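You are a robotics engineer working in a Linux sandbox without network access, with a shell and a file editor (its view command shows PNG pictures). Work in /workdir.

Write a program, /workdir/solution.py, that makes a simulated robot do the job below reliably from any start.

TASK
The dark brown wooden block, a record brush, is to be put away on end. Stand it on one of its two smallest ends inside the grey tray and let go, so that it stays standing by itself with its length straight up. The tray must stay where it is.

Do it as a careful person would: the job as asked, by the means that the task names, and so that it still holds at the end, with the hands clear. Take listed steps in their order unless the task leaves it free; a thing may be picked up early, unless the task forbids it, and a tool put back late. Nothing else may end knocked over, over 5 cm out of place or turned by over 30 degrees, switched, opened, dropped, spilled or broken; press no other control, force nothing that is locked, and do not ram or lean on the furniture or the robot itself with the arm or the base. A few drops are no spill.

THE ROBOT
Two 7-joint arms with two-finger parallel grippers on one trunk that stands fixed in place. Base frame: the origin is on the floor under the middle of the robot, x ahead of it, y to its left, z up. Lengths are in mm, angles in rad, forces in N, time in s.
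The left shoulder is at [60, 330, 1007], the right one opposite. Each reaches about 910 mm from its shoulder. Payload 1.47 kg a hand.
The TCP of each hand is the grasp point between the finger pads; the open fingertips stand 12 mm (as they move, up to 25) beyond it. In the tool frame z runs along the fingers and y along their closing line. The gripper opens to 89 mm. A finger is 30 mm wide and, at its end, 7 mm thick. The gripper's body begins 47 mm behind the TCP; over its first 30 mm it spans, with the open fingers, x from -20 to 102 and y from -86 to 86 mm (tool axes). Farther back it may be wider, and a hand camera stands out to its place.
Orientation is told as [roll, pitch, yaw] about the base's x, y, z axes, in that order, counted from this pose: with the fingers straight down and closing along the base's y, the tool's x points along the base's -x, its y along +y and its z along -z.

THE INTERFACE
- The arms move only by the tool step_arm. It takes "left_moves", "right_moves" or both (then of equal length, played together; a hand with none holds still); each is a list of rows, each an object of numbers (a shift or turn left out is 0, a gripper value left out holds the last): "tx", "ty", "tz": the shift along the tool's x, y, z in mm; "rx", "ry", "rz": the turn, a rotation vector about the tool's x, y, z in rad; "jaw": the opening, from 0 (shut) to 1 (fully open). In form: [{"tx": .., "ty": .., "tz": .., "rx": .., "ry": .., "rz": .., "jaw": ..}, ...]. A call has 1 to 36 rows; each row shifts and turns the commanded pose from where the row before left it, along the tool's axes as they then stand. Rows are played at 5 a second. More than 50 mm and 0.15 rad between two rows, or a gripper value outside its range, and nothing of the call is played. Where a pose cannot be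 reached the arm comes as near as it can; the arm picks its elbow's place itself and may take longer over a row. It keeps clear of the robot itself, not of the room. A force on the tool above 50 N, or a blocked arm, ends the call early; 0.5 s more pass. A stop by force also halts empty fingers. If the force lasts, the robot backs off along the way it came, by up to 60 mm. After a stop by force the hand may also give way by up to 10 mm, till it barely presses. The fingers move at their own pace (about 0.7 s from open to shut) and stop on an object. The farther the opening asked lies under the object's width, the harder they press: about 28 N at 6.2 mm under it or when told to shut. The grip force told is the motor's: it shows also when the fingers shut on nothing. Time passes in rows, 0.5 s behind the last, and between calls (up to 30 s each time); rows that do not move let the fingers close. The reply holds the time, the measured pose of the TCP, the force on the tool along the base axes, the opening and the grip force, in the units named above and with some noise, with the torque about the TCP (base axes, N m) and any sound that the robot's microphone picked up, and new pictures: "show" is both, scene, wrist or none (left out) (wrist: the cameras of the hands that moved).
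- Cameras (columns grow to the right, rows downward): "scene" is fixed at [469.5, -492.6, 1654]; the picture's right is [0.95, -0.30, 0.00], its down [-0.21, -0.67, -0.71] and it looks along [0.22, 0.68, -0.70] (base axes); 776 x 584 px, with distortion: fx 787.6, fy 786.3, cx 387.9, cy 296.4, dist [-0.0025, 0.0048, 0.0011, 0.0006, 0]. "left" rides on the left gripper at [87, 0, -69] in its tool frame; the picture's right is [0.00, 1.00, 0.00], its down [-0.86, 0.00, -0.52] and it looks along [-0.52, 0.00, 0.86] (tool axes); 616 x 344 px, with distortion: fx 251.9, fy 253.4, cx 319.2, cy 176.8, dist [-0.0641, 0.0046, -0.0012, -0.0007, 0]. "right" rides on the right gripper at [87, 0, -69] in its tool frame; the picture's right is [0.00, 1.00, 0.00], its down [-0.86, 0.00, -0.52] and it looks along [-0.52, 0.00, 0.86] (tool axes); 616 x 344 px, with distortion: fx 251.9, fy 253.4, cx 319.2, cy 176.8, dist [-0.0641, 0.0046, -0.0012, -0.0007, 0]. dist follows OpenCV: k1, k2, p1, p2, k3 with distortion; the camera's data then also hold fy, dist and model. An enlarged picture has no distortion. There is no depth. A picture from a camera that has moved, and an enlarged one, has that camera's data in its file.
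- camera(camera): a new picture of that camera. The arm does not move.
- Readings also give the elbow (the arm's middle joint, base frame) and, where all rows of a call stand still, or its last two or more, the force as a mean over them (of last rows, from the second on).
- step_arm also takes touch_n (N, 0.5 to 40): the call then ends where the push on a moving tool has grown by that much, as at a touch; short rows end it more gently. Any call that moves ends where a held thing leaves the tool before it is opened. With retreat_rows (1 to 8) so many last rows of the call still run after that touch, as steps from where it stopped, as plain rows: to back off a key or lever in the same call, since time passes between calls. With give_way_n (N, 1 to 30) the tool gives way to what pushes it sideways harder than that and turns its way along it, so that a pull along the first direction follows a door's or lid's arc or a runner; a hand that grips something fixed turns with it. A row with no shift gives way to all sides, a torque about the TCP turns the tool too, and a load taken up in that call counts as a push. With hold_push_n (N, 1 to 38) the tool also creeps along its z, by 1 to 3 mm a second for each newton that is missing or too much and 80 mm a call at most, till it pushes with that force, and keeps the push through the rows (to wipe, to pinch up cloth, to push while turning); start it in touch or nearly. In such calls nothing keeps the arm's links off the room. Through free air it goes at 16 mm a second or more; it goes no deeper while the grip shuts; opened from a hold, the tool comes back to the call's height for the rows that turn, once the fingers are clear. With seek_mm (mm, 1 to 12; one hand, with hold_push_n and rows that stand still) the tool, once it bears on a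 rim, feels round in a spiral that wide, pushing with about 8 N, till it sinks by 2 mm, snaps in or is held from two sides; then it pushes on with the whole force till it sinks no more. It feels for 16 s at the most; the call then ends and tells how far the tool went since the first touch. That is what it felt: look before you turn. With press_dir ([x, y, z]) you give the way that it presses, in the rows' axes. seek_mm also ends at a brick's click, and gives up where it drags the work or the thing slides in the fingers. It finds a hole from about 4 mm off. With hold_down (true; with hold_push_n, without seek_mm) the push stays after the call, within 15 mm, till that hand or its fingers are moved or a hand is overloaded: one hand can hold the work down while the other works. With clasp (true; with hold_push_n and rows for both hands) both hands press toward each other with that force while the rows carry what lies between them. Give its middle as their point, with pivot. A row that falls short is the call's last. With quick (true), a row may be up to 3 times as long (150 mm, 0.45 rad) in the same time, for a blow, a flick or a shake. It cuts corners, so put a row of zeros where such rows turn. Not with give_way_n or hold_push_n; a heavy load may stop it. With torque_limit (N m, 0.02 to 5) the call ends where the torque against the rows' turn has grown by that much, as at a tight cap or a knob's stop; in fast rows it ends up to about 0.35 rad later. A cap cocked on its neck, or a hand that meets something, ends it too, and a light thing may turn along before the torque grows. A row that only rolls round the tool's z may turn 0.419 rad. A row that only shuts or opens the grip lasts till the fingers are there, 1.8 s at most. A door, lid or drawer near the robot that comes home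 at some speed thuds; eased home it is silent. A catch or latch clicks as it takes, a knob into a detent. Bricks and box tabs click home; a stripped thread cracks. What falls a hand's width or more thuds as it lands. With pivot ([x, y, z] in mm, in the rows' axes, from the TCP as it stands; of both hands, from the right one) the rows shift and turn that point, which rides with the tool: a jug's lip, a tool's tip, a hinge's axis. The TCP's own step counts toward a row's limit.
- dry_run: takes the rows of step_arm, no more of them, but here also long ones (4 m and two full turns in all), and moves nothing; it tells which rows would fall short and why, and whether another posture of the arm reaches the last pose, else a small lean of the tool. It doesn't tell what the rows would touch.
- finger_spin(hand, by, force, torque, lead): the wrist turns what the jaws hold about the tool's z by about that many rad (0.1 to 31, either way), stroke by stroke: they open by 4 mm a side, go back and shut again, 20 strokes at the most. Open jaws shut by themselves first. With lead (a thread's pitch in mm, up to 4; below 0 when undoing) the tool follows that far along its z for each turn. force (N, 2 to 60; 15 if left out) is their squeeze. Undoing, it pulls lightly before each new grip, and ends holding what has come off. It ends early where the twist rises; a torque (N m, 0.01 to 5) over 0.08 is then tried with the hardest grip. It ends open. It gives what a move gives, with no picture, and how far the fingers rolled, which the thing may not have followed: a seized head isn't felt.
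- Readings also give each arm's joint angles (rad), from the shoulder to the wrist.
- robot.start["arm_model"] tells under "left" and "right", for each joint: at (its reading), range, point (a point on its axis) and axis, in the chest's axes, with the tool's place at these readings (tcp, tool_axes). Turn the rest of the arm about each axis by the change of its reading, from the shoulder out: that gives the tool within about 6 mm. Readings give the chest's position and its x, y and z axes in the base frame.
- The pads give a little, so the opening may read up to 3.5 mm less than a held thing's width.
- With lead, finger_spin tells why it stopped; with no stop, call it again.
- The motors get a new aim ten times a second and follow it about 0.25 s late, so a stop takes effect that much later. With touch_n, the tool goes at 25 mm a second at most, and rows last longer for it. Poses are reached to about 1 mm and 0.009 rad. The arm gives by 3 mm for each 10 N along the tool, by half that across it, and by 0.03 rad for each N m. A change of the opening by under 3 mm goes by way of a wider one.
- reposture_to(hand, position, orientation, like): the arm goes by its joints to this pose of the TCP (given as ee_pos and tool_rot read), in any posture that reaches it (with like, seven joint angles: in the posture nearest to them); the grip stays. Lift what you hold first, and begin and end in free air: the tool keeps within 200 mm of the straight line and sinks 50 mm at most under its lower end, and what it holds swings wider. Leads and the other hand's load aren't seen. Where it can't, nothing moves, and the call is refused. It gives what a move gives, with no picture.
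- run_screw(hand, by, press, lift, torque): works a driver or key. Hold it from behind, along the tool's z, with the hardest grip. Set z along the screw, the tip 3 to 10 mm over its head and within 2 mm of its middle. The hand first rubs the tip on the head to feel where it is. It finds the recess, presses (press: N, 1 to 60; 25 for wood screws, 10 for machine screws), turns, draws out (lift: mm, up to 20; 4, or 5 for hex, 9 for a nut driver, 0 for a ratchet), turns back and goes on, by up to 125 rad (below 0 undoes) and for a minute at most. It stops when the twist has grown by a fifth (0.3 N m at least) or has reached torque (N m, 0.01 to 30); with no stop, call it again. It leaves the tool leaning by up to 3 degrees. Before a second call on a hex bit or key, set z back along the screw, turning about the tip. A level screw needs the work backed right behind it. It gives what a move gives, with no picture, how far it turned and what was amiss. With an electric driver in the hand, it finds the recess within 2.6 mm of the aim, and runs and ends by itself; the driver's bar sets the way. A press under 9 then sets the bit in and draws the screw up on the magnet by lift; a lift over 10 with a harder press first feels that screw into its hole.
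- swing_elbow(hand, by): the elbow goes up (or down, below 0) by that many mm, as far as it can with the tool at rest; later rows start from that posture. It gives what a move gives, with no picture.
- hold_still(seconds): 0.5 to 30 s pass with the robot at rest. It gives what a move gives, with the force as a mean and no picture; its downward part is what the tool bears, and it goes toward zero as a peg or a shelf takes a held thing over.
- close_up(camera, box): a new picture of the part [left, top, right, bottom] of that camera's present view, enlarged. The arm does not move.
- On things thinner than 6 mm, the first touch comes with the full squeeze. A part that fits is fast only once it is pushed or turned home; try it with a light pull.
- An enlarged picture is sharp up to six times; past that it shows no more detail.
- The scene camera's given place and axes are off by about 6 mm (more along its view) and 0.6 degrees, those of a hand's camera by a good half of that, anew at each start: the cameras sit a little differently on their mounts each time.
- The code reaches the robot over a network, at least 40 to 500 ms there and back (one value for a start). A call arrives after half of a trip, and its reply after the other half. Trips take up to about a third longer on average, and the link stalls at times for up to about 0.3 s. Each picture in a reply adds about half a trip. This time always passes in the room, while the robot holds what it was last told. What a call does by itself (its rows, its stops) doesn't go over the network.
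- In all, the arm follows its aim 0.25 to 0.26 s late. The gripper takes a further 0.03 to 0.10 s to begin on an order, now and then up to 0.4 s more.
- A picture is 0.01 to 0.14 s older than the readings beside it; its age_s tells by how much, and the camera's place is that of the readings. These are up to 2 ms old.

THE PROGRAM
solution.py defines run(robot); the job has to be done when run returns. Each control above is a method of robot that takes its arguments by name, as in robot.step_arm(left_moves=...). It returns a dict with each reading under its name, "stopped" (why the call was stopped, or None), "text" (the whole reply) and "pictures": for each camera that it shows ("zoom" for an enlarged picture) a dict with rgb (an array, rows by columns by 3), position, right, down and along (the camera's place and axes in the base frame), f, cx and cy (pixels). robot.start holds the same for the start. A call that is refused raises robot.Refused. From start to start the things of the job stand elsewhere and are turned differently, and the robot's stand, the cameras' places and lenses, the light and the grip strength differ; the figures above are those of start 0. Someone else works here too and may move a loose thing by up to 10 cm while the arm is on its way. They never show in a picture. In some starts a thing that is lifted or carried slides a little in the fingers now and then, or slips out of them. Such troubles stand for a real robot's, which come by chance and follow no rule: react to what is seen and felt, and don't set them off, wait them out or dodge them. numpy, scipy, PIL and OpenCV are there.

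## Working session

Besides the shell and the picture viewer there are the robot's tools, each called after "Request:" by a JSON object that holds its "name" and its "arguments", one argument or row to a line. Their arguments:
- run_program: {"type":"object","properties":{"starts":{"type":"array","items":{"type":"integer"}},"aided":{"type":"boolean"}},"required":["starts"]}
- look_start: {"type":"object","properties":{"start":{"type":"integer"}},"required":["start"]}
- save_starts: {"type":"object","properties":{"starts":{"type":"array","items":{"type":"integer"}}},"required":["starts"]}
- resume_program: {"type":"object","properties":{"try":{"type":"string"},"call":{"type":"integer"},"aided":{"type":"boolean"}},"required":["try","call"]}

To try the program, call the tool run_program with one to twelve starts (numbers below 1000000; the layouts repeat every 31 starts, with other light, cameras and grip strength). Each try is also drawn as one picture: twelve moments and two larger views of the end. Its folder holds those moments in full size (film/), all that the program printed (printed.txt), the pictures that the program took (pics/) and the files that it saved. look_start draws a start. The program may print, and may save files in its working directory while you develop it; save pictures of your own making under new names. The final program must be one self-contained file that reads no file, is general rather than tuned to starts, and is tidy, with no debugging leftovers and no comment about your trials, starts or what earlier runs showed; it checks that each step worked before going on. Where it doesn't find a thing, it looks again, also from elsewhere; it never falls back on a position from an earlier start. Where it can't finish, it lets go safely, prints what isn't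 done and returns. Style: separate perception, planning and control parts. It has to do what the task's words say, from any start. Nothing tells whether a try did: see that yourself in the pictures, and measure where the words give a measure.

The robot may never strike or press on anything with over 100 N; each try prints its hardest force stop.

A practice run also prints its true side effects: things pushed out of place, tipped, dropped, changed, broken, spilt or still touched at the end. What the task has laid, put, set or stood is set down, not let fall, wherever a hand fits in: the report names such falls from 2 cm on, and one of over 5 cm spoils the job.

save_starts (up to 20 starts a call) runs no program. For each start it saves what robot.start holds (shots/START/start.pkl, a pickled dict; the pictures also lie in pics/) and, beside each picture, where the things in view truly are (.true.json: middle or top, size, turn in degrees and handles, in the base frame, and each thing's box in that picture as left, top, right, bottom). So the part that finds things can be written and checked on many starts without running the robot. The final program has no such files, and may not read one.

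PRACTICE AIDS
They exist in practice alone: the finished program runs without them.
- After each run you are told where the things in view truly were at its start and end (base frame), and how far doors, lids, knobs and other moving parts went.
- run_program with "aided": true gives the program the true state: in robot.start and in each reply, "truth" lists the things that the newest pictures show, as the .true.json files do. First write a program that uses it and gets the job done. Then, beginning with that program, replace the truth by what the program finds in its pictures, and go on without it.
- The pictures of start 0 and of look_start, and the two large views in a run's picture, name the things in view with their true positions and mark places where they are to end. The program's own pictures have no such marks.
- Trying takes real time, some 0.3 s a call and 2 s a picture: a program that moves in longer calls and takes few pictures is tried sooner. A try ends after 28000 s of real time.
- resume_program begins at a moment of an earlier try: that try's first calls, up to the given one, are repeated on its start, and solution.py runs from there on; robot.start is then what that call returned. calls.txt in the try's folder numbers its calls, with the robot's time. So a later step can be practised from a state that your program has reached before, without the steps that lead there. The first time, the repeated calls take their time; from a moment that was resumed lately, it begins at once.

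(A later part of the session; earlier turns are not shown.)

Request:
{"name": "run_program", "arguments": {
  "starts": [112,113,114,115,116,117,118,119,120,121,122,123]
}}

```text
start 112: the program ran to its end; ended at 90 s after 35 calls; force stops 0; side effects: none; picture: runs/027_start112/film.png
truly, at the start (base frame, mm): record brush middle [923.0, 112.0, 866.0], turned 115.0 degrees; recycling tray middle [721.0, 85.0, 865.0], turned 45.0 degrees; stapler arm middle [560.0, 190.0, 891.0], turned to -0.0 degrees (shut 0.0, open 9.0); tape dispenser middle [410.0, 339.0, 886.0], turned -45.0 degrees; stapler middle [559.0, 191.0, 866.0], turned -45.0 degrees; ink pad middle [297.0, 438.0, 856.0], turned -45.0 degrees
truly, at the end (base frame, mm): record brush middle [719.0, 84.0, 906.0], turned 9.0 degrees; recycling tray middle [721.0, 85.0, 865.0], turned 45.0 degrees; stapler arm middle [560.0, 190.0, 891.0], turned to -0.0 degrees (shut 0.0, open 9.0); stapler middle [559.0, 191.0, 866.0], turned -45.0 degrees; cash box right latch middle [666.0, 393.0, 907.0], turned to 0.2 degrees (shut 0.0, open 100.0); tape dispenser middle [410.0, 339.0, 886.0], turned -45.0 degrees
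truly, parts that move: stapler arm turns from 0 (shut) to 9 (open) degrees: -0 at the start, -0 to -0 on the way, -0 at the end; cash box right latch turns from 0 (shut) to 100 (open) degrees: 0.2 at the start, 0.2 to 0.2 on the way, 0.2 at the end; cash box lid turns from 0 (shut) to 100 (open) degrees: -0.2 at the start, -0.2 to -0.2 on the way, -0.2 at the end; cash box left latch turns from 0 (shut) to 100 (open) degrees: 0.2 at the start, 0.2 to 0.2 on the way, 0.2 at the end
Done: the brush stands on end in the tray.

start 113: the program ran to its end; ended at 68 s after 34 calls; force stops 0; side effects: none; picture: runs/027_start113/film.png
truly, at the start (base frame, mm): record brush middle [937.0, 129.0, 866.0], turned -155.0 degrees; recycling tray middle [721.0, 155.0, 865.0], turned 45.0 degrees; stapler arm middle [560.0, 261.0, 891.0], turned to -0.0 degrees (shut 0.0, open 9.0); tape dispenser middle [410.0, 410.0, 886.0], turned -45.0 degrees; stapler middle [559.0, 262.0, 866.0], turned -45.0 degrees; ink pad middle [297.0, 509.0, 856.0], turned -45.0 degrees
truly, at the end (base frame, mm): record brush middle [722.0, 153.0, 906.0], turned -55.0 degrees; recycling tray middle [721.0, 155.0, 865.0], turned 45.0 degrees; stapler arm middle [560.0, 261.0, 891.0], turned to -0.0 degrees (shut 0.0, open 9.0); stapler middle [559.0, 262.0, 866.0], turned -45.0 degrees; cash box right latch middle [666.0, 464.0, 907.0], turned to 0.2 degrees (shut 0.0, open 100.0); tape dispenser middle [410.0, 410.0, 886.0], turned -45.0 degrees; cash box lid middle [678.0, 579.0, 928.0], turned to -0.2 degrees (shut 0.0, open 100.0); cash box left latch middle [563.0, 567.0, 907.0], turned to 0.2 degrees (shut 0.0, open 100.0); cash box middle [666.0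, 566.0, 879.0], turned -45.0 degrees
truly, parts that move: stapler arm turns from 0 (shut) to 9 (open) degrees: -0 at the start, -0 to -0 on the way, -0 at the end; cash box right latch turns from 0 (shut) to 100 (open) degrees: 0.2 at the start, 0.2 to 0.2 on the way, 0.2 at the end; cash box lid turns from 0 (shut) to 100 (open) degrees: -0.2 at the start, -0.2 to -0.2 on the way, -0.2 at the end; cash box left latch turns from 0 (shut) to 100 (open) degrees: 0.2 at the start, 0.2 to 0.2 on the way, 0.2 at the end
Done: the brush stands on end in the tray.

start 114: the program ran to its end; ended at 171 s after 79 calls; force stops 0; side effects: none; picture: runs/027_start114/film.png
truly, at the start (base frame, mm): record brush middle [721.0, 5.0, 866.0], turned 39.0 degrees; recycling tray middle [686.0, 120.0, 865.0], turned 45.0 degrees; stapler arm middle [524.0, 225.0, 891.0], turned to -0.0 degrees (shut 0.0, open 9.0); tape dispenser middle [375.0, 375.0, 886.0], turned -45.0 degrees; stapler middle [523.0, 226.0, 866.0], turned -45.0 degrees; ink pad middle [262.0, 474.0, 856.0], turned -45.0 degrees
truly, at the end (base frame, mm): record brush middle [684.0, 121.0, 906.0], turned -173.0 degrees; recycling tray middle [686.0, 120.0, 865.0], turned 45.0 degrees; stapler arm middle [524.0, 225.0, 891.0], turned to -0.0 degrees (shut 0.0, open 9.0); stapler middle [523.0, 226.0, 866.0], turned -45.0 degrees; tape dispenser middle [375.0, 375.0, 886.0], turned -45.0 degrees; cash box right latch middle [631.0, 429.0, 907.0], turned to 0.2 degrees (shut 0.0, open 100.0); ink pad middle [262.0, 474.0, 856.0], turned -45.0 degrees; cash box left latch middle [528.0, 531.0, 907.0], turned to 0.2 degrees (shut 0.0, open 100.0); rubber stamp middle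 [187.0, 534.0, 882.0], turned -45.0 degrees; cash box lid middle [643.0, 543.0, 928.0], turned to -0.2 degrees (shut 0.0, open 100.0); postal scale tare button middle [410.0, 629.0, 869.0], slid to -0.0 (shut 0.0, open 2.0)
truly, parts that move: stapler arm turns from 0 (shut) to 9 (open) degrees: -0 at the start, -0 to -0 on the way, -0 at the end; cash box right latch turns from 0 (shut) to 100 (open) degrees: 0.2 at the start, 0.2 to 0.2 on the way, 0.2 at the end; cash box left latch turns from 0 (shut) to 100 (open) degrees: 0.2 at the start, 0.2 to 0.2 on the way, 0.2 at the end; cash box lid turns from 0 (shut) to 100 (open) degrees: -0.2 at the start, -0.2 to -0.2 on the way, -0.2 at the end; postal scale tare button slides from 0 (shut) to 2 (open) mm: -0 at the start, -0 to -0 on the way, -0 at the end
Trying again: a move was stopped in row 7 (right hand): the held thing left the tool; the commanded pose is now the measured one
Done: the brush stands on end in the tray.

start 115: the program ran to its end; ended at 83 s after 47 calls; force stops 0; side effects: none; picture: runs/027_start115/film.png
truly, at the start (base frame, mm): record brush middle [861.0, 44.0, 866.0], turned 155.0 degrees; recycling tray middle [651.0, 155.0, 865.0], turned 45.0 degrees; stapler arm middle [489.0, 261.0, 891.0], turned to -0.0 degrees (shut 0.0, open 9.0); tape dispenser middle [339.0, 410.0, 886.0], turned -45.0 degrees; stapler middle [488.0, 262.0, 866.0], turned -45.0 degrees; ink pad middle [226.0, 509.0, 856.0], turned -45.0 degrees; cash box right latch middle [595.0, 464.0, 907.0], turned to 0.2 degrees (shut 0.0, open 100.0)
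truly, at the end (base frame, mm): record brush middle [650.0, 155.0, 906.0], turned 24.0 degrees; recycling tray middle [651.0, 155.0, 865.0], turned 45.0 degrees; stapler arm middle [489.0, 261.0, 891.0], turned to -0.0 degrees (shut 0.0, open 9.0); stapler middle [488.0, 262.0, 866.0], turned -45.0 degrees; cash box right latch middle [595.0, 464.0, 907.0], turned to 0.2 degrees (shut 0.0, open 100.0); tape dispenser middle [339.0, 410.0, 886.0], turned -45.0 degrees
truly, parts that move: stapler arm turns from 0 (shut) to 9 (open) degrees: -0 at the start, -0 to -0 on the way, -0 at the end; cash box right latch turns from 0 (shut) to 100 (open) degrees: 0.2 at the start, 0.2 to 0.2 on the way, 0.2 at the end; cash box lid turns from 0 (shut) to 100 (open) degrees: -0.2 at the start, -0.2 to -0.2 on the way, -0.2 at the end; cash box left latch turns from 0 (shut) to 100 (open) degrees: 0.2 at the start, 0.2 to 0.2 on the way, 0.2 at the end
Done: the brush stands on end in the tray.

start 116: the program ran to its end; ended at 68 s after 35 calls; force stops 0; side effects: none; picture: runs/027_start116/film.png
truly, at the start (base frame, mm): record brush middle [819.0, 143.0, 866.0], turned -138.0 degrees; recycling tray middle [686.0, 191.0, 865.0], turned 45.0 degrees; stapler arm middle [524.0, 296.0, 891.0], turned to -0.0 degrees (shut 0.0, open 9.0); tape dispenser middle [375.0, 445.0, 886.0], turned -45.0 degrees; stapler middle [523.0, 297.0, 866.0], turned -45.0 degrees
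truly, at the end (base frame, mm): record brush middle [686.0, 192.0, 906.0], turned -42.0 degrees; recycling tray middle [686.0, 191.0, 865.0], turned 45.0 degrees; stapler arm middle [524.0, 296.0, 891.0], turned to -0.0 degrees (shut 0.0, open 9.0); stapler middle [523.0, 297.0, 866.0], turned -45.0 degrees; tape dispenser middle [375.0, 445.0, 886.0], turned -45.0 degrees; cash box lid middle [643.0, 614.0, 928.0], turned to -0.2 degrees (shut 0.0, open 100.0); cash box left latch middle [528.0, 602.0, 907.0], turned to 0.2 degrees (shut 0.0, open 100.0); cash box middle [630.0, 602.0, 879.0], turned -45.0 degrees
truly, parts that move: stapler arm turns from 0 (shut) to 9 (open) degrees: -0 at the start, -0 to -0 on the way, -0 at the end; cash box right latch turns from 0 (shut) to 100 (open) degrees: 0.2 at the start, 0.2 to 0.2 on the way, 0.2 at the end; cash box lid turns from 0 (shut) to 100 (open) degrees: -0.2 at the start, -0.2 to -0.2 on the way, -0.2 at the end; cash box left latch turns from 0 (shut) to 100 (open) degrees: 0.2 at the start, 0.2 to 0.2 on the way, 0.2 at the end
Done: the brush stands on end in the tray.

start 117: the program ran to its end; ended at 74 s after 35 calls; force stops 0; side effects: none; picture: runs/027_start117/film.png
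truly, at the start (base frame, mm): record brush middle [815.0, -76.0, 866.0], turned -120.0 degrees; recycling tray middle [686.0, 120.0, 865.0], turned 45.0 degrees; stapler arm middle [524.0, 225.0, 891.0], turned to -0.0 degrees (shut 0.0, open 9.0); tape dispenser middle [375.0, 375.0, 886.0], turned -45.0 degrees; stapler middle [523.0, 226.0, 866.0], turned -45.0 degrees; ink pad middle [262.0, 474.0, 856.0], turned -45.0 degrees; cash box right latch middle [631.0, 429.0, 907.0], turned to 0.2 degrees (shut 0.0, open 100.0)
truly, at the end (base frame, mm): record brush middle [686.0, 120.0, 906.0], turned 5.0 degrees; recycling tray middle [686.0, 120.0, 865.0], turned 45.0 degrees; stapler arm middle [524.0, 225.0, 891.0], turned to -0.0 degrees (shut 0.0, open 9.0); stapler middle [523.0, 226.0, 866.0], turned -45.0 degrees; tape dispenser middle [375.0, 375.0, 886.0], turned -45.0 degrees; cash box right latch middle [631.0, 429.0, 907.0], turned to 0.2 degrees (shut 0.0, open 100.0); ink pad middle [262.0, 474.0, 856.0], turned -45.0 degrees; cash box left latch middle [528.0, 531.0, 907.0], turned to 0.2 degrees (shut 0.0, open 100.0); rubber stamp middle [187.0, 534.0, 882.0], turned -45.0 degrees; cash box lid middle [643.0, 543.0, 928.0], turned to -0.2 degrees (shut 0.0, open 100.0); postal scale tare button middle [410.0, 629.0, 869.0], slid to -0.0 (shut 0.0, open 2.0)
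truly, parts that move: stapler arm turns from 0 (shut) to 9 (open) degrees: -0 at the start, -0 to -0 on the way, -0 at the end; cash box right latch turns from 0 (shut) to 100 (open) degrees: 0.2 at the start, 0.2 to 0.2 on the way, 0.2 at the end; cash box left latch turns from 0 (shut) to 100 (open) degrees: 0.2 at the start, 0.2 to 0.2 on the way, 0.2 at the end; cash box lid turns from 0 (shut) to 100 (open) degrees: -0.2 at the start, -0.2 to -0.2 on the way, -0.2 at the end; postal scale tare button slides from 0 (shut) to 2 (open) mm: -0 at the start, -0 to -0 on the way, -0 at the end
Done: the brush stands on end in the tray.

start 118: the program ran to its end; ended at 72 s after 36 calls; force stops 0; side effects: none; picture: runs/027_start118/film.png
truly, at the start (base frame, mm): record brush middle [875.0, -72.0, 866.0], turned -102.0 degrees; recycling tray middle [686.0, 120.0, 865.0], turned 45.0 degrees; stapler arm middle [524.0, 225.0, 891.0], turned to -0.0 degrees (shut 0.0, open 9.0); tape dispenser middle [375.0, 375.0, 886.0], turned -45.0 degrees; stapler middle [523.0, 226.0, 866.0], turned -45.0 degrees; ink pad middle [262.0, 474.0, 856.0], turned -45.0 degrees
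truly, at the end (base frame, mm): record brush middle [682.0, 122.0, 906.0], turned 7.0 degrees; recycling tray middle [686.0, 120.0, 865.0], turned 45.0 degrees; stapler arm middle [524.0, 225.0, 891.0], turned to -0.0 degrees (shut 0.0, open 9.0); stapler middle [523.0, 226.0, 866.0], turned -45.0 degrees; tape dispenser middle [375.0, 375.0, 886.0], turned -45.0 degrees; cash box right latch middle [631.0, 429.0, 907.0], turned to 0.2 degrees (shut 0.0, open 100.0); ink pad middle [262.0, 474.0, 856.0], turned -45.0 degrees; cash box left latch middle [528.0, 531.0, 907.0], turned to 0.2 degrees (shut 0.0, open 100.0); cash box lid middle [643.0, 543.0, 928.0], turned to -0.2 degrees (shut 0.0, open 100.0); postal scale tare button middle [410.0, 629.0, 869.0], slid to -0.0 (shut 0.0, open 2.0)
truly, parts that move: stapler arm turns from 0 (shut) to 9 (open) degrees: -0 at the start, -0 to -0 on the way, -0 at the end; cash box right latch turns from 0 (shut) to 100 (open) degrees: 0.2 at the start, 0.2 to 0.2 on the way, 0.2 at the end; cash box left latch turns from 0 (shut) to 100 (open) degrees: 0.2 at the start, 0.2 to 0.2 on the way, 0.2 at the end; cash box lid turns from 0 (shut) to 100 (open) degrees: -0.2 at the start, -0.2 to -0.2 on the way, -0.2 at the end; postal scale tare button slides from 0 (shut) to 2 (open) mm: -0 at the start, -0 to -0 on the way, -0 at the end
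Done: the brush stands on end in the tray.

start 119: the program ran to its end; ended at 68 s after 35 calls; force stops 0; side effects: none; picture: runs/027_start119/film.png
truly, at the start (base frame, mm): record brush middle [788.0, 36.0, 866.0], turned -116.0 degrees; recycling tray middle [686.0, 120.0, 865.0], turned 45.0 degrees; stapler arm middle [524.0, 225.0, 891.0], turned to -0.0 degrees (shut 0.0, open 9.0); tape dispenser middle [375.0, 375.0, 886.0], turned -45.0 degrees; stapler middle [523.0, 226.0, 866.0], turned -45.0 degrees; ink pad middle [262.0, 474.0, 856.0], turned -45.0 degrees; cash box right latch middle [631.0, 429.0, 907.0], turned to 0.2 degrees (shut 0.0, open 100.0); cash box left latch middle [528.0, 531.0, 907.0], turned to 0.2 degrees (shut 0.0, open 100.0); cash box lid middle [643.0, 544.0, 928.0], turned to -0.2 degrees (shut 0.0, open 100.0); postal scale tare button middle [409.0, 629.0, 869.0], slid to -0.0 (shut 0.0, open 2.0)
truly, at the end (base frame, mm): record brush middle [685.0, 121.0, 906.0], turned 47.0 degrees; recycling tray middle [686.0, 120.0, 865.0], turned 45.0 degrees; stapler arm middle [524.0, 225.0, 891.0], turned to -0.0 degrees (shut 0.0, open 9.0); stapler middle [523.0, 226.0, 866.0], turned -45.0 degrees; tape dispenser middle [375.0, 375.0, 886.0], turned -45.0 degrees; ink pad middle [262.0, 474.0, 856.0], turned -45.0 degrees; cash box right latch middle [631.0, 429.0, 907.0], turned to 0.2 degrees (shut 0.0, open 100.0); cash box left latch middle [528.0, 531.0, 907.0], turned to 0.2 degrees (shut 0.0, open 100.0); cash box lid middle [643.0, 544.0, 928.0], turned to -0.2 degrees (shut 0.0, open 100.0); postal scale tare button middle [409.0, 629.0, 869.0], slid to -0.0 (shut 0.0,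 open 2.0)
truly, parts that move: stapler arm turns from 0 (shut) to 9 (open) degrees: -0 at the start, -0 to -0 on the way, -0 at the end; cash box right latch turns from 0 (shut) to 100 (open) degrees: 0.2 at the start, 0.2 to 0.2 on the way, 0.2 at the end; cash box left latch turns from 0 (shut) to 100 (open) degrees: 0.2 at the start, 0.2 to 0.2 on the way, 0.2 at the end; cash box lid turns from 0 (shut) to 100 (open) degrees: -0.2 at the start, -0.2 to -0.2 on the way, -0.2 at the end; postal scale tare button slides from 0 (shut) to 2 (open) mm: -0 at the start, -0 to -0 on the way, -0 at the end
Done: the brush stands on end in the tray.

start 120: the program ran to its end; ended at 69 s after 35 calls; force stops 0; side effects: none; picture: runs/027_start120/film.png
truly, at the start (base frame, mm): record brush middle [882.0, 140.0, 866.0], turned -119.0 degrees; recycling tray middle [545.0, 262.0, 865.0], turned 45.0 degrees; stapler arm middle [383.0, 367.0, 891.0], turned to -0.0 degrees (shut 0.0, open 9.0); stapler middle [382.0, 368.0, 866.0], turned -45.0 degrees; tape dispenser middle [233.0, 516.0, 886.0], turned -45.0 degrees
truly, at the end (base frame, mm): record brush middle [545.0, 263.0, 906.0], turned -38.0 degrees; recycling tray middle [545.0, 262.0, 865.0], turned 45.0 degrees; stapler arm middle [383.0, 367.0, 891.0], turned to -0.0 degrees (shut 0.0, open 9.0); stapler middle [382.0, 368.0, 866.0], turned -45.0 degrees; cash box right latch middle [489.0, 570.0, 907.0], turned to 0.2 degrees (shut 0.0, open 100.0); tape dispenser middle [233.0, 516.0, 886.0], turned -45.0 degrees; cash box lid middle [501.0, 685.0, 928.0], turned to -0.2 degrees (shut 0.0, open 100.0); cash box left latch middle [387.0, 673.0, 907.0], turned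 to 0.2 degrees (shut 0.0, open 100.0); cash box middle [489.0, 672.0, 879.0], turned -45.0 degrees
truly, parts that move: stapler arm turns from 0 (shut) to 9 (open) degrees: -0 at the start, -0 to -0 on the way, -0 at the end; cash box right latch turns from 0 (shut) to 100 (open) degrees: 0.2 at the start, 0.2 to 0.2 on the way, 0.2 at the end; cash box lid turns from 0 (shut) to 100 (open) degrees: -0.2 at the start, -0.2 to -0.2 on the way, -0.2 at the end; cash box left latch turns from 0 (shut) to 100 (open) degrees: 0.2 at the start, 0.2 to 0.2 on the way, 0.2 at the end
Done: the brush stands on end in the tray.

start 121: the program ran to its end; ended at 79 s after 35 calls; force stops 0; side effects: none; picture: runs/027_start121/film.png
truly, at the start (base frame, mm): record brush middle [793.0, -17.0, 866.0], turned 6.0 degrees; recycling tray middle [686.0, 120.0, 865.0], turned 45.0 degrees; stapler arm middle [524.0, 225.0, 891.0], turned to -0.0 degrees (shut 0.0, open 9.0); stapler middle [523.0, 226.0, 866.0], turned -45.0 degrees; tape dispenser middle [375.0, 375.0, 886.0], turned -45.0 degrees
truly, at the end (base frame, mm): record brush middle [687.0, 125.0, 906.0], turned 132.0 degrees; recycling tray middle [686.0, 120.0, 865.0], turned 45.0 degrees; stapler arm middle [524.0, 225.0, 891.0], turned to -0.0 degrees (shut 0.0, open 9.0); stapler middle [523.0, 226.0, 866.0], turned -45.0 degrees; cash box right latch middle [631.0, 429.0, 907.0], turned to 0.2 degrees (shut 0.0, open 100.0); tape dispenser middle [375.0, 375.0, 886.0], turned -45.0 degrees; cash box lid middle [643.0, 544.0, 928.0], turned to -0.2 degrees (shut 0.0, open 100.0); cash box left latch middle [528.0, 531.0, 907.0], turned to 0.2 degrees (shut 0.0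, open 100.0); cash box middle [630.0, 531.0, 879.0], turned -45.0 degrees
truly, parts that move: stapler arm turns from 0 (shut) to 9 (open) degrees: -0 at the start, -0 to -0 on the way, -0 at the end; cash box right latch turns from 0 (shut) to 100 (open) degrees: 0.2 at the start, 0.2 to 0.2 on the way, 0.2 at the end; cash box lid turns from 0 (shut) to 100 (open) degrees: -0.2 at the start, -0.2 to -0.2 on the way, -0.2 at the end; cash box left latch turns from 0 (shut) to 100 (open) degrees: 0.2 at the start, 0.2 to 0.2 on the way, 0.2 at the end
Done: the brush stands on end in the tray.

start 122: the program ran to its end; ended at 78 s after 35 calls; force stops 0; side effects: none; picture: runs/027_start122/film.png
truly, at the start (base frame, mm): record brush middle [885.0, 186.0, 866.0], turned -16.0 degrees; recycling tray middle [686.0, 120.0, 865.0], turned 45.0 degrees; tape dispenser middle [375.0, 375.0, 886.0], turned -45.0 degrees; stapler arm middle [524.0, 225.0, 891.0], turned to -0.0 degrees (shut 0.0, open 9.0); stapler middle [523.0, 226.0, 866.0], turned -45.0 degrees; ink pad middle [262.0, 474.0, 856.0], turned -45.0 degrees
truly, at the end (base frame, mm): record brush middle [685.0, 120.0, 906.0], turned 121.0 degrees; recycling tray middle [686.0, 120.0, 865.0], turned 45.0 degrees; stapler arm middle [524.0, 225.0, 891.0], turned to -0.0 degrees (shut 0.0, open 9.0); stapler middle [523.0, 226.0, 866.0], turned -45.0 degrees; cash box right latch middle [631.0, 429.0, 907.0], turned to 0.2 degrees (shut 0.0, open 100.0); tape dispenser middle [375.0, 375.0, 886.0], turned -45.0 degrees; cash box lid middle [643.0, 543.0, 928.0], turned to -0.2 degrees (shut 0.0, open 100.0); cash box left latch middle [528.0, 531.0, 907.0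], turned to 0.2 degrees (shut 0.0, open 100.0); cash box middle [630.0, 531.0, 879.0], turned -45.0 degrees
truly, parts that move: stapler arm turns from 0 (shut) to 9 (open) degrees: -0 at the start, -0 to -0 on the way, -0 at the end; cash box right latch turns from 0 (shut) to 100 (open) degrees: 0.2 at the start, 0.2 to 0.2 on the way, 0.2 at the end; cash box lid turns from 0 (shut) to 100 (open) degrees: -0.2 at the start, -0.2 to -0.2 on the way, -0.2 at the end; cash box left latch turns from 0 (shut) to 100 (open) degrees: 0.2 at the start, 0.2 to 0.2 on the way, 0.2 at the end
Done: the brush stands on end in the tray.

start 123: the program ran to its end; ended at 76 s after 36 calls; force stops 0; side effects: none; picture: runs/027_start123/film.png
truly, at the start (base frame, mm): record brush middle [884.0, 63.0, 866.0], turned -107.0 degrees; recycling tray middle [721.0, 85.0, 865.0], turned 45.0 degrees; stapler arm middle [560.0, 190.0, 891.0], turned to -0.0 degrees (shut 0.0, open 9.0); tape dispenser middle [410.0, 339.0, 886.0], turned -45.0 degrees; stapler middle [559.0, 191.0, 866.0], turned -45.0 degrees; ink pad middle [297.0, 438.0, 856.0], turned -45.0 degrees; rubber stamp middle [223.0, 498.0, 882.0], turned -45.0 degrees; cash box right latch middle [666.0, 393.0, 907.0], turned to 0.2 degrees (shut 0.0, open 100.0); cash box left latch middle [563.0, 496.0, 907.0], turned to 0.2 degrees (shut 0.0, open 100.0)
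truly, at the end (base frame, mm): record brush middle [719.0, 88.0, 906.0], turned 13.0 degrees; recycling tray middle [721.0, 85.0, 865.0], turned 45.0 degrees; stapler arm middle [560.0, 190.0, 891.0], turned to -0.0 degrees (shut 0.0, open 9.0); stapler middle [559.0, 191.0, 866.0], turned -45.0 degrees; tape dispenser middle [410.0, 339.0, 886.0], turned -45.0 degrees; ink pad middle [297.0, 438.0, 856.0], turned -45.0 degrees; cash box right latch middle [666.0, 393.0, 907.0], turned to 0.2 degrees (shut 0.0, open 100.0); cash box left latch middle [563.0, 496.0, 907.0], turned to 0.2 degrees (shut 0.0, open 100.0); postal scale tare button middle [445.0, 593.0, 869.0], slid to -0.0 (shut 0.0, open 2.0); cash box lid middle [678.0, 508.0, 928.0], turned to -0.2 degrees (shut 0.0, open 100.0)
truly, parts that move: stapler arm turns from 0 (shut) to 9 (open) degrees: -0 at the start, -0 to -0 on the way, -0 at the end; cash box right latch turns from 0 (shut) to 100 (open) degrees: 0.2 at the start, 0.2 to 0.2 on the way, 0.2 at the end; cash box left latch turns from 0 (shut) to 100 (open) degrees: 0.2 at the start, 0.2 to 0.2 on the way, 0.2 at the end; postal scale tare button slides from 0 (shut) to 2 (open) mm: -0 at the start, -0 to -0 on the way, -0 at the end; cash box lid turns from 0 (shut) to 100 (open) degrees: -0.2 at the start, -0.2 to -0.2 on the way, -0.2 at the end
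Done: the brush stands on end in the tray.
```

View /workdir/runs/027_start114/film.png

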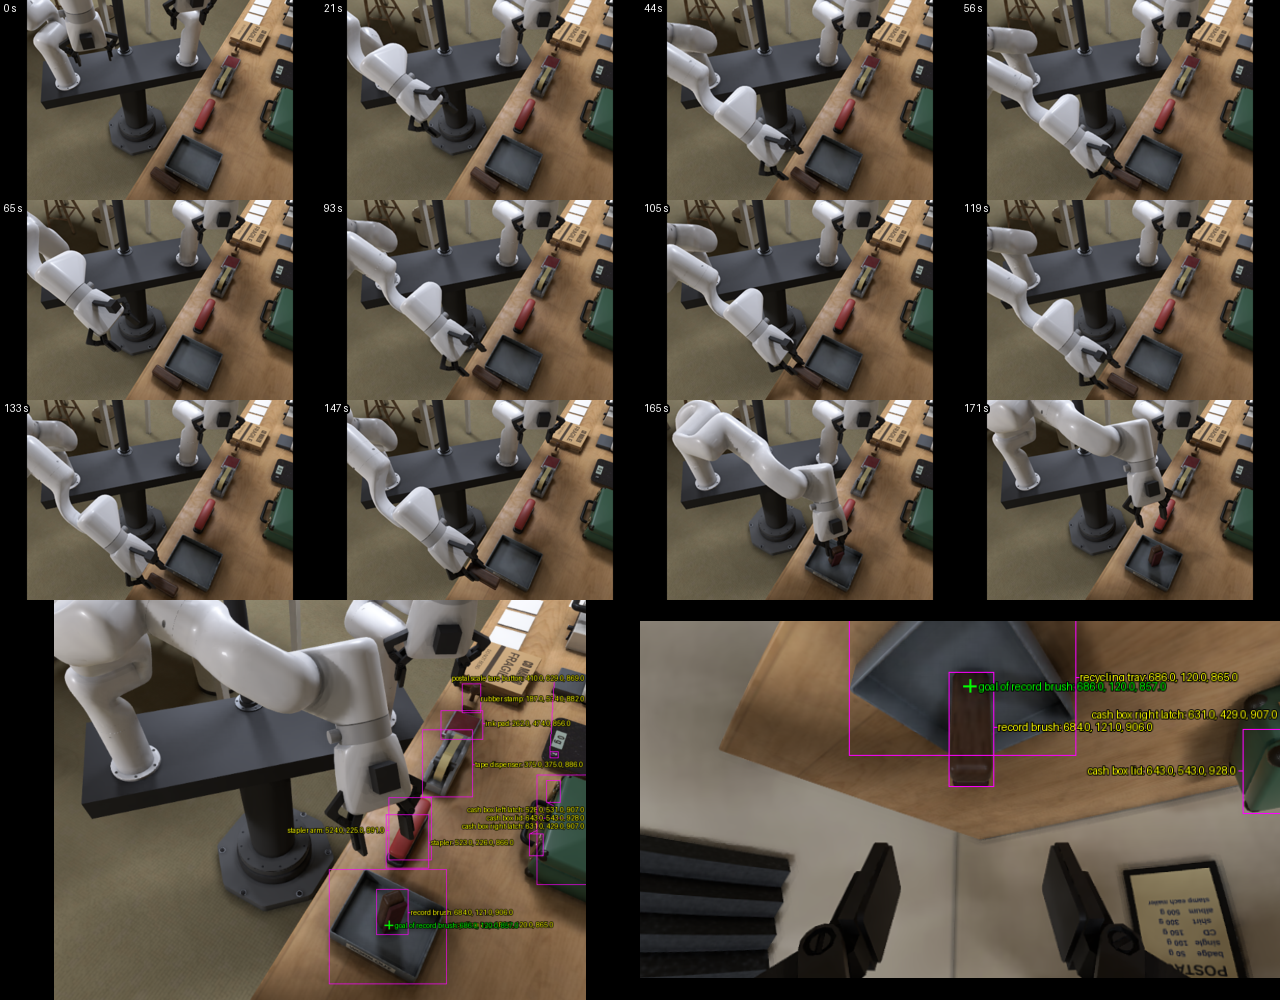

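Request:
{"name": "run_program", "arguments": {
  "starts": [124,125,126,127,128,129,130,131,132,133,134,135]
}}

```text
start 124: the program ran to its end; ended at 91 s after 42 calls; force stops 0; side effects: none; picture: runs/028_start124/film.png
truly, at the start (base frame, mm): record brush middle [886.0, -11.0, 866.0], turned 151.0 degrees; recycling tray middle [651.0, 156.0, 865.0], turned 45.0 degrees; stapler arm middle [489.0, 261.0, 891.0], turned to -0.0 degrees (shut 0.0, open 9.0); stapler middle [488.0, 262.0, 866.0], turned -45.0 degrees; tape dispenser middle [339.0, 410.0, 886.0], turned -45.0 degrees; cash box right latch middle [595.0, 464.0, 907.0], turned to 0.2 degrees (shut 0.0, open 100.0); ink pad middle [226.0, 509.0, 856.0], turned -45.0 degrees
truly, at the end (base frame, mm): record brush middle [651.0, 154.0, 906.0], turned 23.0 degrees; recycling tray middle [651.0, 156.0, 865.0], turned 45.0 degrees; stapler arm middle [489.0, 261.0, 891.0], turned to -0.0 degrees (shut 0.0, open 9.0); stapler middle [488.0, 262.0, 866.0], turned -45.0 degrees; cash box right latch middle [595.0, 464.0, 907.0], turned to 0.2 degrees (shut 0.0, open 100.0); tape dispenser middle [339.0, 410.0, 886.0], turned -45.0 degrees
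truly, parts that move: stapler arm turns from 0 (shut) to 9 (open) degrees: -0 at the start, -0 to -0 on the way, -0 at the end; cash box right latch turns from 0 (shut) to 100 (open) degrees: 0.2 at the start, 0.2 to 0.2 on the way, 0.2 at the end; cash box lid turns from 0 (shut) to 100 (open) degrees: -0.2 at the start, -0.2 to -0.2 on the way, -0.2 at the end; cash box left latch turns from 0 (shut) to 100 (open) degrees: 0.2 at the start, 0.2 to 0.2 on the way, 0.2 at the end
Done: the brush stands on end in the tray.

start 125: the program ran to its end; ended at 99 s after 36 calls; force stops 0; side effects: none; picture: runs/028_start125/film.png
truly, at the start (base frame, mm): record brush middle [829.0, 42.0, 866.0], turned 53.0 degrees; recycling tray middle [757.0, 120.0, 865.0], turned 45.0 degrees; tape dispenser middle [445.0, 375.0, 886.0], turned -45.0 degrees; stapler arm middle [595.0, 225.0, 891.0], turned to -0.0 degrees (shut 0.0, open 9.0); stapler middle [594.0, 226.0, 866.0], turned -45.0 degrees; ink pad middle [332.0, 474.0, 856.0], turned -45.0 degrees
truly, at the end (base frame, mm): record brush middle [753.0, 120.0, 906.0], turned -167.0 degrees; recycling tray middle [757.0, 120.0, 865.0], turned 45.0 degrees; stapler arm middle [595.0, 225.0, 891.0], turned to -0.0 degrees (shut 0.0, open 9.0); stapler middle [594.0, 226.0, 866.0], turned -45.0 degrees; tape dispenser middle [445.0, 375.0, 886.0], turned -45.0 degrees; ink pad middle [332.0, 474.0, 856.0], turned -45.0 degrees; cash box right latch middle [701.0, 429.0, 907.0], turned to 0.2 degrees (shut 0.0, open 100.0); rubber stamp middle [258.0, 534.0, 882.0], turned -45.0 degrees; cash box left latch middle [599.0, 531.0, 907.0], turned to 0.2 degrees (shut 0.0, open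 100.0); postal scale tare button middle [480.0, 629.0, 869.0], slid to -0.0 (shut 0.0, open 2.0)
truly, parts that move: stapler arm turns from 0 (shut) to 9 (open) degrees: -0 at the start, -0 to -0 on the way, -0 at the end; cash box left latch turns from 0 (shut) to 100 (open) degrees: 0.2 at the start, 0.2 to 0.2 on the way, 0.2 at the end; cash box right latch turns from 0 (shut) to 100 (open) degrees: 0.2 at the start, 0.2 to 0.2 on the way, 0.2 at the end; postal scale tare button slides from 0 (shut) to 2 (open) mm: -0 at the start, -0 to -0 on the way, -0 at the end; cash box lid turns from 0 (shut) to 100 (open) degrees: -0.2 at the start, -0.2 to -0.2 on the way, -0.2 at the end
Done: the brush stands on end in the tray.

start 126: the program ran to its end; ended at 64 s after 35 calls; force stops 0; side effects: none; picture: runs/028_start126/film.png
truly, at the start (base frame, mm): record brush middle [805.0, -131.0, 866.0], turned -154.0 degrees; recycling tray middle [721.0, 85.0, 865.0], turned 45.0 degrees; stapler arm middle [560.0, 190.0, 891.0], turned to -0.0 degrees (shut 0.0, open 9.0); stapler middle [559.0, 191.0, 866.0], turned -45.0 degrees; tape dispenser middle [410.0, 339.0, 886.0], turned -45.0 degrees; ink pad middle [297.0, 438.0, 856.0], turned -45.0 degrees
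truly, at the end (base frame, mm): record brush middle [721.0, 84.0, 906.0], turned 72.0 degrees; recycling tray middle [721.0, 85.0, 865.0], turned 45.0 degrees; tape dispenser middle [410.0, 339.0, 886.0], turned -45.0 degrees; stapler arm middle [560.0, 190.0, 891.0], turned to -0.0 degrees (shut 0.0, open 9.0); stapler middle [559.0, 191.0, 866.0], turned -45.0 degrees; ink pad middle [297.0, 438.0, 856.0], turned -45.0 degrees; cash box left latch middle [563.0, 496.0, 907.0], turned to 0.2 degrees (shut 0.0, open 100.0); rubber stamp middle [223.0, 498.0, 882.0], turned -45.0 degrees; cash box right latch middle [666.0, 393.0, 907.0], turned to 0.2 degrees (shut 0.0, open 100.0); postal scale tare button middle [445.0, 593.0, 869.0], slid to -0.0 (shut 0.0, open 2.0); cash box lid middle [678.0, 508.0, 928.0], turned to -0.2 degrees (shut 0.0, open 100.0)
truly, parts that move: stapler arm turns from 0 (shut) to 9 (open) degrees: -0 at the start, -0 to -0 on the way, -0 at the end; cash box left latch turns from 0 (shut) to 100 (open) degrees: 0.2 at the start, 0.2 to 0.2 on the way, 0.2 at the end; cash box right latch turns from 0 (shut) to 100 (open) degrees: 0.2 at the start, 0.2 to 0.2 on the way, 0.2 at the end; postal scale tare button slides from 0 (shut) to 2 (open) mm: -0 at the start, -0 to -0 on the way, -0 at the end; cash box lid turns from 0 (shut) to 100 (open) degrees: -0.2 at the start, -0.2 to -0.2 on the way, -0.2 at the end
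Done: the brush stands on end in the tray.

start 127: the program ran to its end; ended at 67 s after 34 calls; force stops 0; side effects: none; picture: runs/028_start127/film.png
truly, at the start (base frame, mm): record brush middle [809.0, 212.0, 866.0], turned 27.0 degrees; recycling tray middle [651.0, 155.0, 865.0], turned 45.0 degrees; stapler arm middle [489.0, 261.0, 891.0], turned to -0.0 degrees (shut 0.0, open 9.0); tape dispenser middle [339.0, 410.0, 886.0], turned -45.0 degrees; stapler middle [488.0, 262.0, 866.0], turned -45.0 degrees; cash box right latch middle [595.0, 464.0, 907.0], turned to 0.2 degrees (shut 0.0, open 100.0); ink pad middle [226.0, 509.0, 856.0], turned -45.0 degrees; cash box left latch middle [493.0, 567.0, 907.0], turned to 0.2 degrees (shut 0.0, open 100.0); cash box lid middle [607.0, 579.0, 928.0], turned to -0.2 degrees (shut 0.0, open 100.0)
truly, at the end (base frame, mm): record brush middle [649.0, 158.0, 906.0], turned 123.0 degrees; recycling tray middle [651.0, 155.0, 865.0], turned 45.0 degrees; stapler arm middle [489.0, 261.0, 891.0], turned to -0.0 degrees (shut 0.0, open 9.0); stapler middle [488.0, 262.0, 866.0], turned -45.0 degrees; cash box right latch middle [595.0, 464.0, 907.0], turned to 0.2 degrees (shut 0.0, open 100.0); tape dispenser middle [339.0, 410.0, 886.0], turned -45.0 degrees; cash box lid middle [607.0, 579.0, 928.0], turned to -0.2 degrees (shut 0.0, open 100.0); cash box left latch middle [493.0, 567.0, 907.0], turned to 0.2 degrees (shut 0.0, open 100.0); cash box middle [595.0, 566.0, 879.0], turned -45.0 degrees
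truly, parts that move: stapler arm turns from 0 (shut) to 9 (open) degrees: -0 at the start, -0 to -0 on the way, -0 at the end; cash box right latch turns from 0 (shut) to 100 (open) degrees: 0.2 at the start, 0.2 to 0.2 on the way, 0.2 at the end; cash box left latch turns from 0 (shut) to 100 (open) degrees: 0.2 at the start, 0.2 to 0.2 on the way, 0.2 at the end; cash box lid turns from 0 (shut) to 100 (open) degrees: -0.2 at the start, -0.2 to -0.2 on the way, -0.2 at the end
Done: the brush stands on end in the tray.

start 128: the program ran to its end; ended at 72 s after 35 calls; force stops 0; side effects: none; picture: runs/028_start128/film.png
truly, at the start (base frame, mm): record brush middle [870.0, 18.0, 866.0], turned -126.0 degrees; recycling tray middle [651.0, 155.0, 865.0], turned 45.0 degrees; stapler arm middle [489.0, 261.0, 891.0], turned to -0.0 degrees (shut 0.0, open 9.0); stapler middle [488.0, 262.0, 866.0], turned -45.0 degrees; tape dispenser middle [339.0, 410.0, 886.0], turned -45.0 degrees; ink pad middle [226.0, 509.0, 856.0], turned -45.0 degrees; cash box right latch middle [595.0, 464.0, 907.0], turned to 0.2 degrees (shut 0.0, open 100.0)
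truly, at the end (base frame, mm): record brush middle [651.0, 159.0, 906.0], turned 70.0 degrees; recycling tray middle [651.0, 155.0, 865.0], turned 45.0 degrees; stapler arm middle [489.0, 261.0, 891.0], turned to -0.0 degrees (shut 0.0, open 9.0); stapler middle [488.0, 262.0, 866.0], turned -45.0 degrees; tape dispenser middle [339.0, 410.0, 886.0], turned -45.0 degrees; cash box right latch middle [595.0, 464.0, 907.0], turned to 0.2 degrees (shut 0.0, open 100.0); cash box left latch middle [493.0, 567.0, 907.0], turned to 0.2 degrees (shut 0.0, open 100.0); ink pad middle [226.0, 509.0, 856.0], turned -45.0 degrees; cash box lid middle [607.0, 579.0, 928.0], turned to -0.2 degrees (shut 0.0, open 100.0); rubber stamp middle [152.0, 569.0, 882.0], turned -45.0 degrees
truly, parts that move: stapler arm turns from 0 (shut) to 9 (open) degrees: -0 at the start, -0 to -0 on the way, -0 at the end; cash box right latch turns from 0 (shut) to 100 (open) degrees: 0.2 at the start, 0.2 to 0.2 on the way, 0.2 at the end; cash box left latch turns from 0 (shut) to 100 (open) degrees: 0.2 at the start, 0.2 to 0.2 on the way, 0.2 at the end; cash box lid turns from 0 (shut) to 100 (open) degrees: -0.2 at the start, -0.2 to -0.2 on the way, -0.2 at the end
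Done: the brush stands on end in the tray.

start 129: the program ran to its end; ended at 71 s after 34 calls; force stops 0; side effects: none; picture: runs/028_start129/film.png
truly, at the start (base frame, mm): record brush middle [794.0, -73.0, 866.0], turned 122.0 degrees; recycling tray middle [721.0, 85.0, 865.0], turned 45.0 degrees; stapler arm middle [560.0, 190.0, 891.0], turned to -0.0 degrees (shut 0.0, open 9.0); tape dispenser middle [410.0, 339.0, 886.0], turned -45.0 degrees; stapler middle [559.0, 191.0, 866.0], turned -45.0 degrees; ink pad middle [297.0, 438.0, 856.0], turned -45.0 degrees
truly, at the end (base frame, mm): record brush middle [722.0, 84.0, 906.0], turned 49.0 degrees; recycling tray middle [721.0, 85.0, 865.0], turned 45.0 degrees; stapler arm middle [560.0, 190.0, 891.0], turned to -0.0 degrees (shut 0.0, open 9.0); stapler middle [559.0, 191.0, 866.0], turned -45.0 degrees; cash box right latch middle [666.0, 393.0, 907.0], turned to 0.2 degrees (shut 0.0, open 100.0); tape dispenser middle [410.0, 339.0, 886.0], turned -45.0 degrees
truly, parts that move: stapler arm turns from 0 (shut) to 9 (open) degrees: -0 at the start, -0 to -0 on the way, -0 at the end; cash box right latch turns from 0 (shut) to 100 (open) degrees: 0.2 at the start, 0.2 to 0.2 on the way, 0.2 at the end; cash box lid turns from 0 (shut) to 100 (open) degrees: -0.2 at the start, -0.2 to -0.2 on the way, -0.2 at the end; cash box left latch turns from 0 (shut) to 100 (open) degrees: 0.2 at the start, 0.2 to 0.2 on the way, 0.2 at the end
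Done: the brush stands on end in the tray.

start 130: the program ran to its end; ended at 86 s after 42 calls; force stops 0; side effects: none; picture: runs/028_start130/film.png
truly, at the start (base frame, mm): record brush middle [898.0, -84.0, 866.0], turned 123.0 degrees; recycling tray middle [686.0, 120.0, 865.0], turned 45.0 degrees; stapler arm middle [524.0, 225.0, 891.0], turned to -0.0 degrees (shut 0.0, open 9.0); stapler middle [523.0, 226.0, 866.0], turned -45.0 degrees; tape dispenser middle [375.0, 375.0, 886.0], turned -45.0 degrees
truly, at the end (base frame, mm): record brush middle [687.0, 120.0, 906.0], turned 21.0 degrees; recycling tray middle [686.0, 120.0, 865.0], turned 45.0 degrees; stapler arm middle [524.0, 225.0, 891.0], turned to -0.0 degrees (shut 0.0, open 9.0); stapler middle [523.0, 226.0, 866.0], turned -45.0 degrees; cash box right latch middle [631.0, 429.0, 907.0], turned to 0.2 degrees (shut 0.0, open 100.0); tape dispenser middle [375.0, 375.0, 886.0], turned -45.0 degrees
truly, parts that move: stapler arm turns from 0 (shut) to 9 (open) degrees: -0 at the start, -0 to -0 on the way, -0 at the end; cash box lid turns from 0 (shut) to 100 (open) degrees: -0.2 at the start, -0.2 to -0.2 on the way, -0.2 at the end; cash box right latch turns from 0 (shut) to 100 (open) degrees: 0.2 at the start, 0.2 to 0.2 on the way, 0.2 at the end; cash box left latch turns from 0 (shut) to 100 (open) degrees: 0.2 at the start, 0.2 to 0.2 on the way, 0.2 at the end
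Done: the brush stands on end in the tray.

start 131: the program ran to its end; ended at 133 s after 64 calls; force stops 0; side effects: none; picture: runs/028_start131/film.png
truly, at the start (base frame, mm): record brush middle [821.0, 1.0, 866.0], turned -151.0 degrees; recycling tray middle [721.0, 85.0, 865.0], turned 45.0 degrees; tape dispenser middle [410.0, 339.0, 886.0], turned -45.0 degrees; stapler arm middle [560.0, 190.0, 891.0], turned to -0.0 degrees (shut 0.0, open 9.0); stapler middle [559.0, 191.0, 866.0], turned -45.0 degrees; ink pad middle [297.0, 438.0, 856.0], turned -45.0 degrees
truly, at the end (base frame, mm): record brush middle [721.0, 83.0, 906.0], turned 72.0 degrees; recycling tray middle [721.0, 85.0, 865.0], turned 45.0 degrees; tape dispenser middle [410.0, 339.0, 886.0], turned -45.0 degrees; stapler arm middle [560.0, 190.0, 891.0], turned to -0.0 degrees (shut 0.0, open 9.0); stapler middle [559.0, 191.0, 866.0], turned -45.0 degrees; ink pad middle [297.0, 438.0, 856.0], turned -45.0 degrees; cash box left latch middle [563.0, 496.0, 907.0], turned to 0.2 degrees (shut 0.0, open 100.0); rubber stamp middle [223.0, 498.0, 882.0], turned -45.0 degrees; cash box right latch middle [666.0, 393.0, 907.0], turned to 0.2 degrees (shut 0.0, open 100.0); postal scale tare button middle [445.0, 593.0, 869.0], slid to -0.0 (shut 0.0, open 2.0); cash box lid middle [678.0, 508.0, 928.0], turned to -0.2 degrees (shut 0.0, open 100.0)
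truly, parts that move: stapler arm turns from 0 (shut) to 9 (open) degrees: -0 at the start, -0 to -0 on the way, -0 at the end; cash box left latch turns from 0 (shut) to 100 (open) degrees: 0.2 at the start, 0.2 to 0.2 on the way, 0.2 at the end; cash box right latch turns from 0 (shut) to 100 (open) degrees: 0.2 at the start, 0.2 to 0.2 on the way, 0.2 at the end; postal scale tare button slides from 0 (shut) to 2 (open) mm: -0 at the start, -0 to -0 on the way, -0 at the end; cash box lid turns from 0 (shut) to 100 (open) degrees: -0.2 at the start, -0.2 to -0.2 on the way, -0.2 at the end
Done: the brush stands on end in the tray.

start 132: the program ran to its end; ended at 122 s after 60 calls; force stops 0; side effects: none; picture: runs/028_start132/film.png
truly, at the start (base frame, mm): record brush middle [792.0, -78.0, 866.0], turned -82.0 degrees; recycling tray middle [686.0, 120.0, 865.0], turned 45.0 degrees; stapler arm middle [524.0, 225.0, 891.0], turned to -0.0 degrees (shut 0.0, open 9.0); tape dispenser middle [375.0, 375.0, 886.0], turned -45.0 degrees; stapler middle [523.0, 226.0, 866.0], turned -45.0 degrees
truly, at the end (base frame, mm): record brush middle [691.0, 120.0, 906.0], turned -159.0 degrees; recycling tray middle [686.0, 120.0, 865.0], turned 45.0 degrees; stapler arm middle [524.0, 225.0, 891.0], turned to -0.0 degrees (shut 0.0, open 9.0); stapler middle [523.0, 226.0, 866.0], turned -45.0 degrees; cash box right latch middle [631.0, 429.0, 907.0], turned to 0.2 degrees (shut 0.0, open 100.0); tape dispenser middle [375.0, 375.0, 886.0], turned -45.0 degrees
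truly, parts that move: stapler arm turns from 0 (shut) to 9 (open) degrees: -0 at the start, -0 to -0 on the way, -0 at the end; cash box right latch turns from 0 (shut) to 100 (open) degrees: 0.2 at the start, 0.2 to 0.2 on the way, 0.2 at the end; cash box lid turns from 0 (shut) to 100 (open) degrees: -0.2 at the start, -0.2 to -0.2 on the way, -0.2 at the end; cash box left latch turns from 0 (shut) to 100 (open) degrees: 0.2 at the start, 0.2 to 0.2 on the way, 0.2 at the end
Trying again: a move was stopped in row 8 (left hand): the held thing left the tool; the commanded pose is now the measured one
Done: the brush stands on end in the tray.

start 133: the program ran to its end; ended at 76 s after 41 calls; force stops 0; side effects: none; picture: runs/028_start133/film.png
truly, at the start (base frame, mm): record brush middle [790.0, 6.0, 866.0], turned -3.0 degrees; recycling tray middle [686.0, 120.0, 865.0], turned 45.0 degrees; stapler arm middle [524.0, 225.0, 891.0], turned to -0.0 degrees (shut 0.0, open 9.0); stapler middle [523.0, 226.0, 866.0], turned -45.0 degrees; tape dispenser middle [375.0, 375.0, 886.0], turned -45.0 degrees; ink pad middle [262.0, 474.0, 856.0], turned -45.0 degrees; cash box right latch middle [631.0, 429.0, 907.0], turned to 0.2 degrees (shut 0.0, open 100.0); cash box left latch middle [528.0, 531.0, 907.0], turned to 0.2 degrees (shut 0.0, open 100.0)
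truly, at the end (base frame, mm): record brush middle [689.0, 119.0, 906.0], turned 132.0 degrees; recycling tray middle [686.0, 120.0, 865.0], turned 45.0 degrees; stapler arm middle [524.0, 225.0, 891.0], turned to -0.0 degrees (shut 0.0, open 9.0); stapler middle [523.0, 226.0, 866.0], turned -45.0 degrees; cash box right latch middle [631.0, 429.0, 907.0], turned to 0.2 degrees (shut 0.0, open 100.0); tape dispenser middle [375.0, 375.0, 886.0], turned -45.0 degrees; cash box lid middle [643.0, 543.0, 928.0], turned to -0.2 degrees (shut 0.0, open 100.0); cash box left latch middle [528.0, 531.0, 907.0], turned to 0.2 degrees (shut 0.0, open 100.0); cash box middle [630.0, 531.0, 879.0], turned -45.0 degrees
truly, parts that move: stapler arm turns from 0 (shut) to 9 (open) degrees: -0 at the start, -0 to -0 on the way, -0 at the end; cash box right latch turns from 0 (shut) to 100 (open) degrees: 0.2 at the start, 0.2 to 0.2 on the way, 0.2 at the end; cash box left latch turns from 0 (shut) to 100 (open) degrees: 0.2 at the start, 0.2 to 0.2 on the way, 0.2 at the end; cash box lid turns from 0 (shut) to 100 (open) degrees: -0.2 at the start, -0.2 to -0.2 on the way, -0.2 at the end
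Done: the brush stands on end in the tray.

start 134: the program ran to its end; ended at 124 s after 51 calls; force stops 0; side effects: none; picture: runs/028_start134/film.png
truly, at the start (base frame, mm): record brush middle [870.0, 28.0, 866.0], turned 81.0 degrees; recycling tray middle [721.0, 156.0, 865.0], turned 45.0 degrees; stapler arm middle [560.0, 261.0, 891.0], turned to -0.0 degrees (shut 0.0, open 9.0); tape dispenser middle [410.0, 410.0, 886.0], turned -45.0 degrees; stapler middle [559.0, 262.0, 866.0], turned -45.0 degrees; ink pad middle [297.0, 509.0, 856.0], turned -45.0 degrees
truly, at the end (base frame, mm): record brush middle [704.0, 141.0, 906.0], turned -154.0 degrees; recycling tray middle [721.0, 156.0, 865.0], turned 45.0 degrees; stapler arm middle [560.0, 261.0, 891.0], turned to -0.0 degrees (shut 0.0, open 9.0); stapler middle [559.0, 262.0, 866.0], turned -45.0 degrees; tape dispenser middle [410.0, 410.0, 886.0], turned -45.0 degrees; ink pad middle [297.0, 509.0, 856.0], turned -45.0 degrees; cash box right latch middle [666.0, 464.0, 907.0], turned to 0.2 degrees (shut 0.0, open 100.0); cash box left latch middle [563.0, 567.0, 907.0], turned to 0.2 degrees (shut 0.0, open 100.0); rubber stamp middle [223.0, 569.0, 882.0], turned -45.0 degrees
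truly, parts that move: stapler arm turns from 0 (shut) to 9 (open) degrees: -0 at the start, -0 to -0 on the way, -0 at the end; cash box left latch turns from 0 (shut) to 100 (open) degrees: 0.2 at the start, 0.2 to 0.2 on the way, 0.2 at the end; cash box right latch turns from 0 (shut) to 100 (open) degrees: 0.2 at the start, 0.2 to 0.2 on the way, 0.2 at the end; cash box lid turns from 0 (shut) to 100 (open) degrees: -0.2 at the start, -0.2 to -0.2 on the way, -0.2 at the end
Trying again: a move was stopped in row 4 (right hand): the held thing left the tool; the commanded pose is now the measured one
Done: the brush stands on end in the tray.

start 135: the program ran to its end; ended at 83 s after 39 calls; force stops 0; side effects: none; picture: runs/028_start135/film.png
truly, at the start (base frame, mm): record brush middle [879.0, -1.0, 866.0], turned 92.0 degrees; recycling tray middle [686.0, 120.0, 865.0], turned 45.0 degrees; stapler arm middle [524.0, 225.0, 891.0], turned to -0.0 degrees (shut 0.0, open 9.0); stapler middle [523.0, 226.0, 866.0], turned -45.0 degrees; tape dispenser middle [375.0, 375.0, 886.0], turned -45.0 degrees; ink pad middle [262.0, 474.0, 856.0], turned -45.0 degrees; cash box right latch middle [631.0, 429.0, 907.0], turned to 0.2 degrees (shut 0.0, open 100.0)
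truly, at the end (base frame, mm): record brush middle [685.0, 119.0, 906.0], turned 12.0 degrees; recycling tray middle [686.0, 120.0, 865.0], turned 45.0 degrees; stapler arm middle [524.0, 225.0, 891.0], turned to -0.0 degrees (shut 0.0, open 9.0); stapler middle [523.0, 226.0, 866.0], turned -45.0 degrees; cash box right latch middle [631.0, 429.0, 907.0], turned to 0.2 degrees (shut 0.0, open 100.0); tape dispenser middle [375.0, 375.0, 886.0], turned -45.0 degrees; cassette box middle [849.0, 386.0, 1354.0], turned -45.0 degrees
truly, parts that move: stapler arm turns from 0 (shut) to 9 (open) degrees: -0 at the start, -0 to -0 on the way, -0 at the end; cash box right latch turns from 0 (shut) to 100 (open) degrees: 0.2 at the start, 0.2 to 0.2 on the way, 0.2 at the end; cash box lid turns from 0 (shut) to 100 (open) degrees: -0.2 at the start, -0.2 to -0.2 on the way, -0.2 at the end; cash box left latch turns from 0 (shut) to 100 (open) degrees: 0.2 at the start, 0.2 to 0.2 on the way, 0.2 at the end
Done: the brush stands on end in the tray.
```

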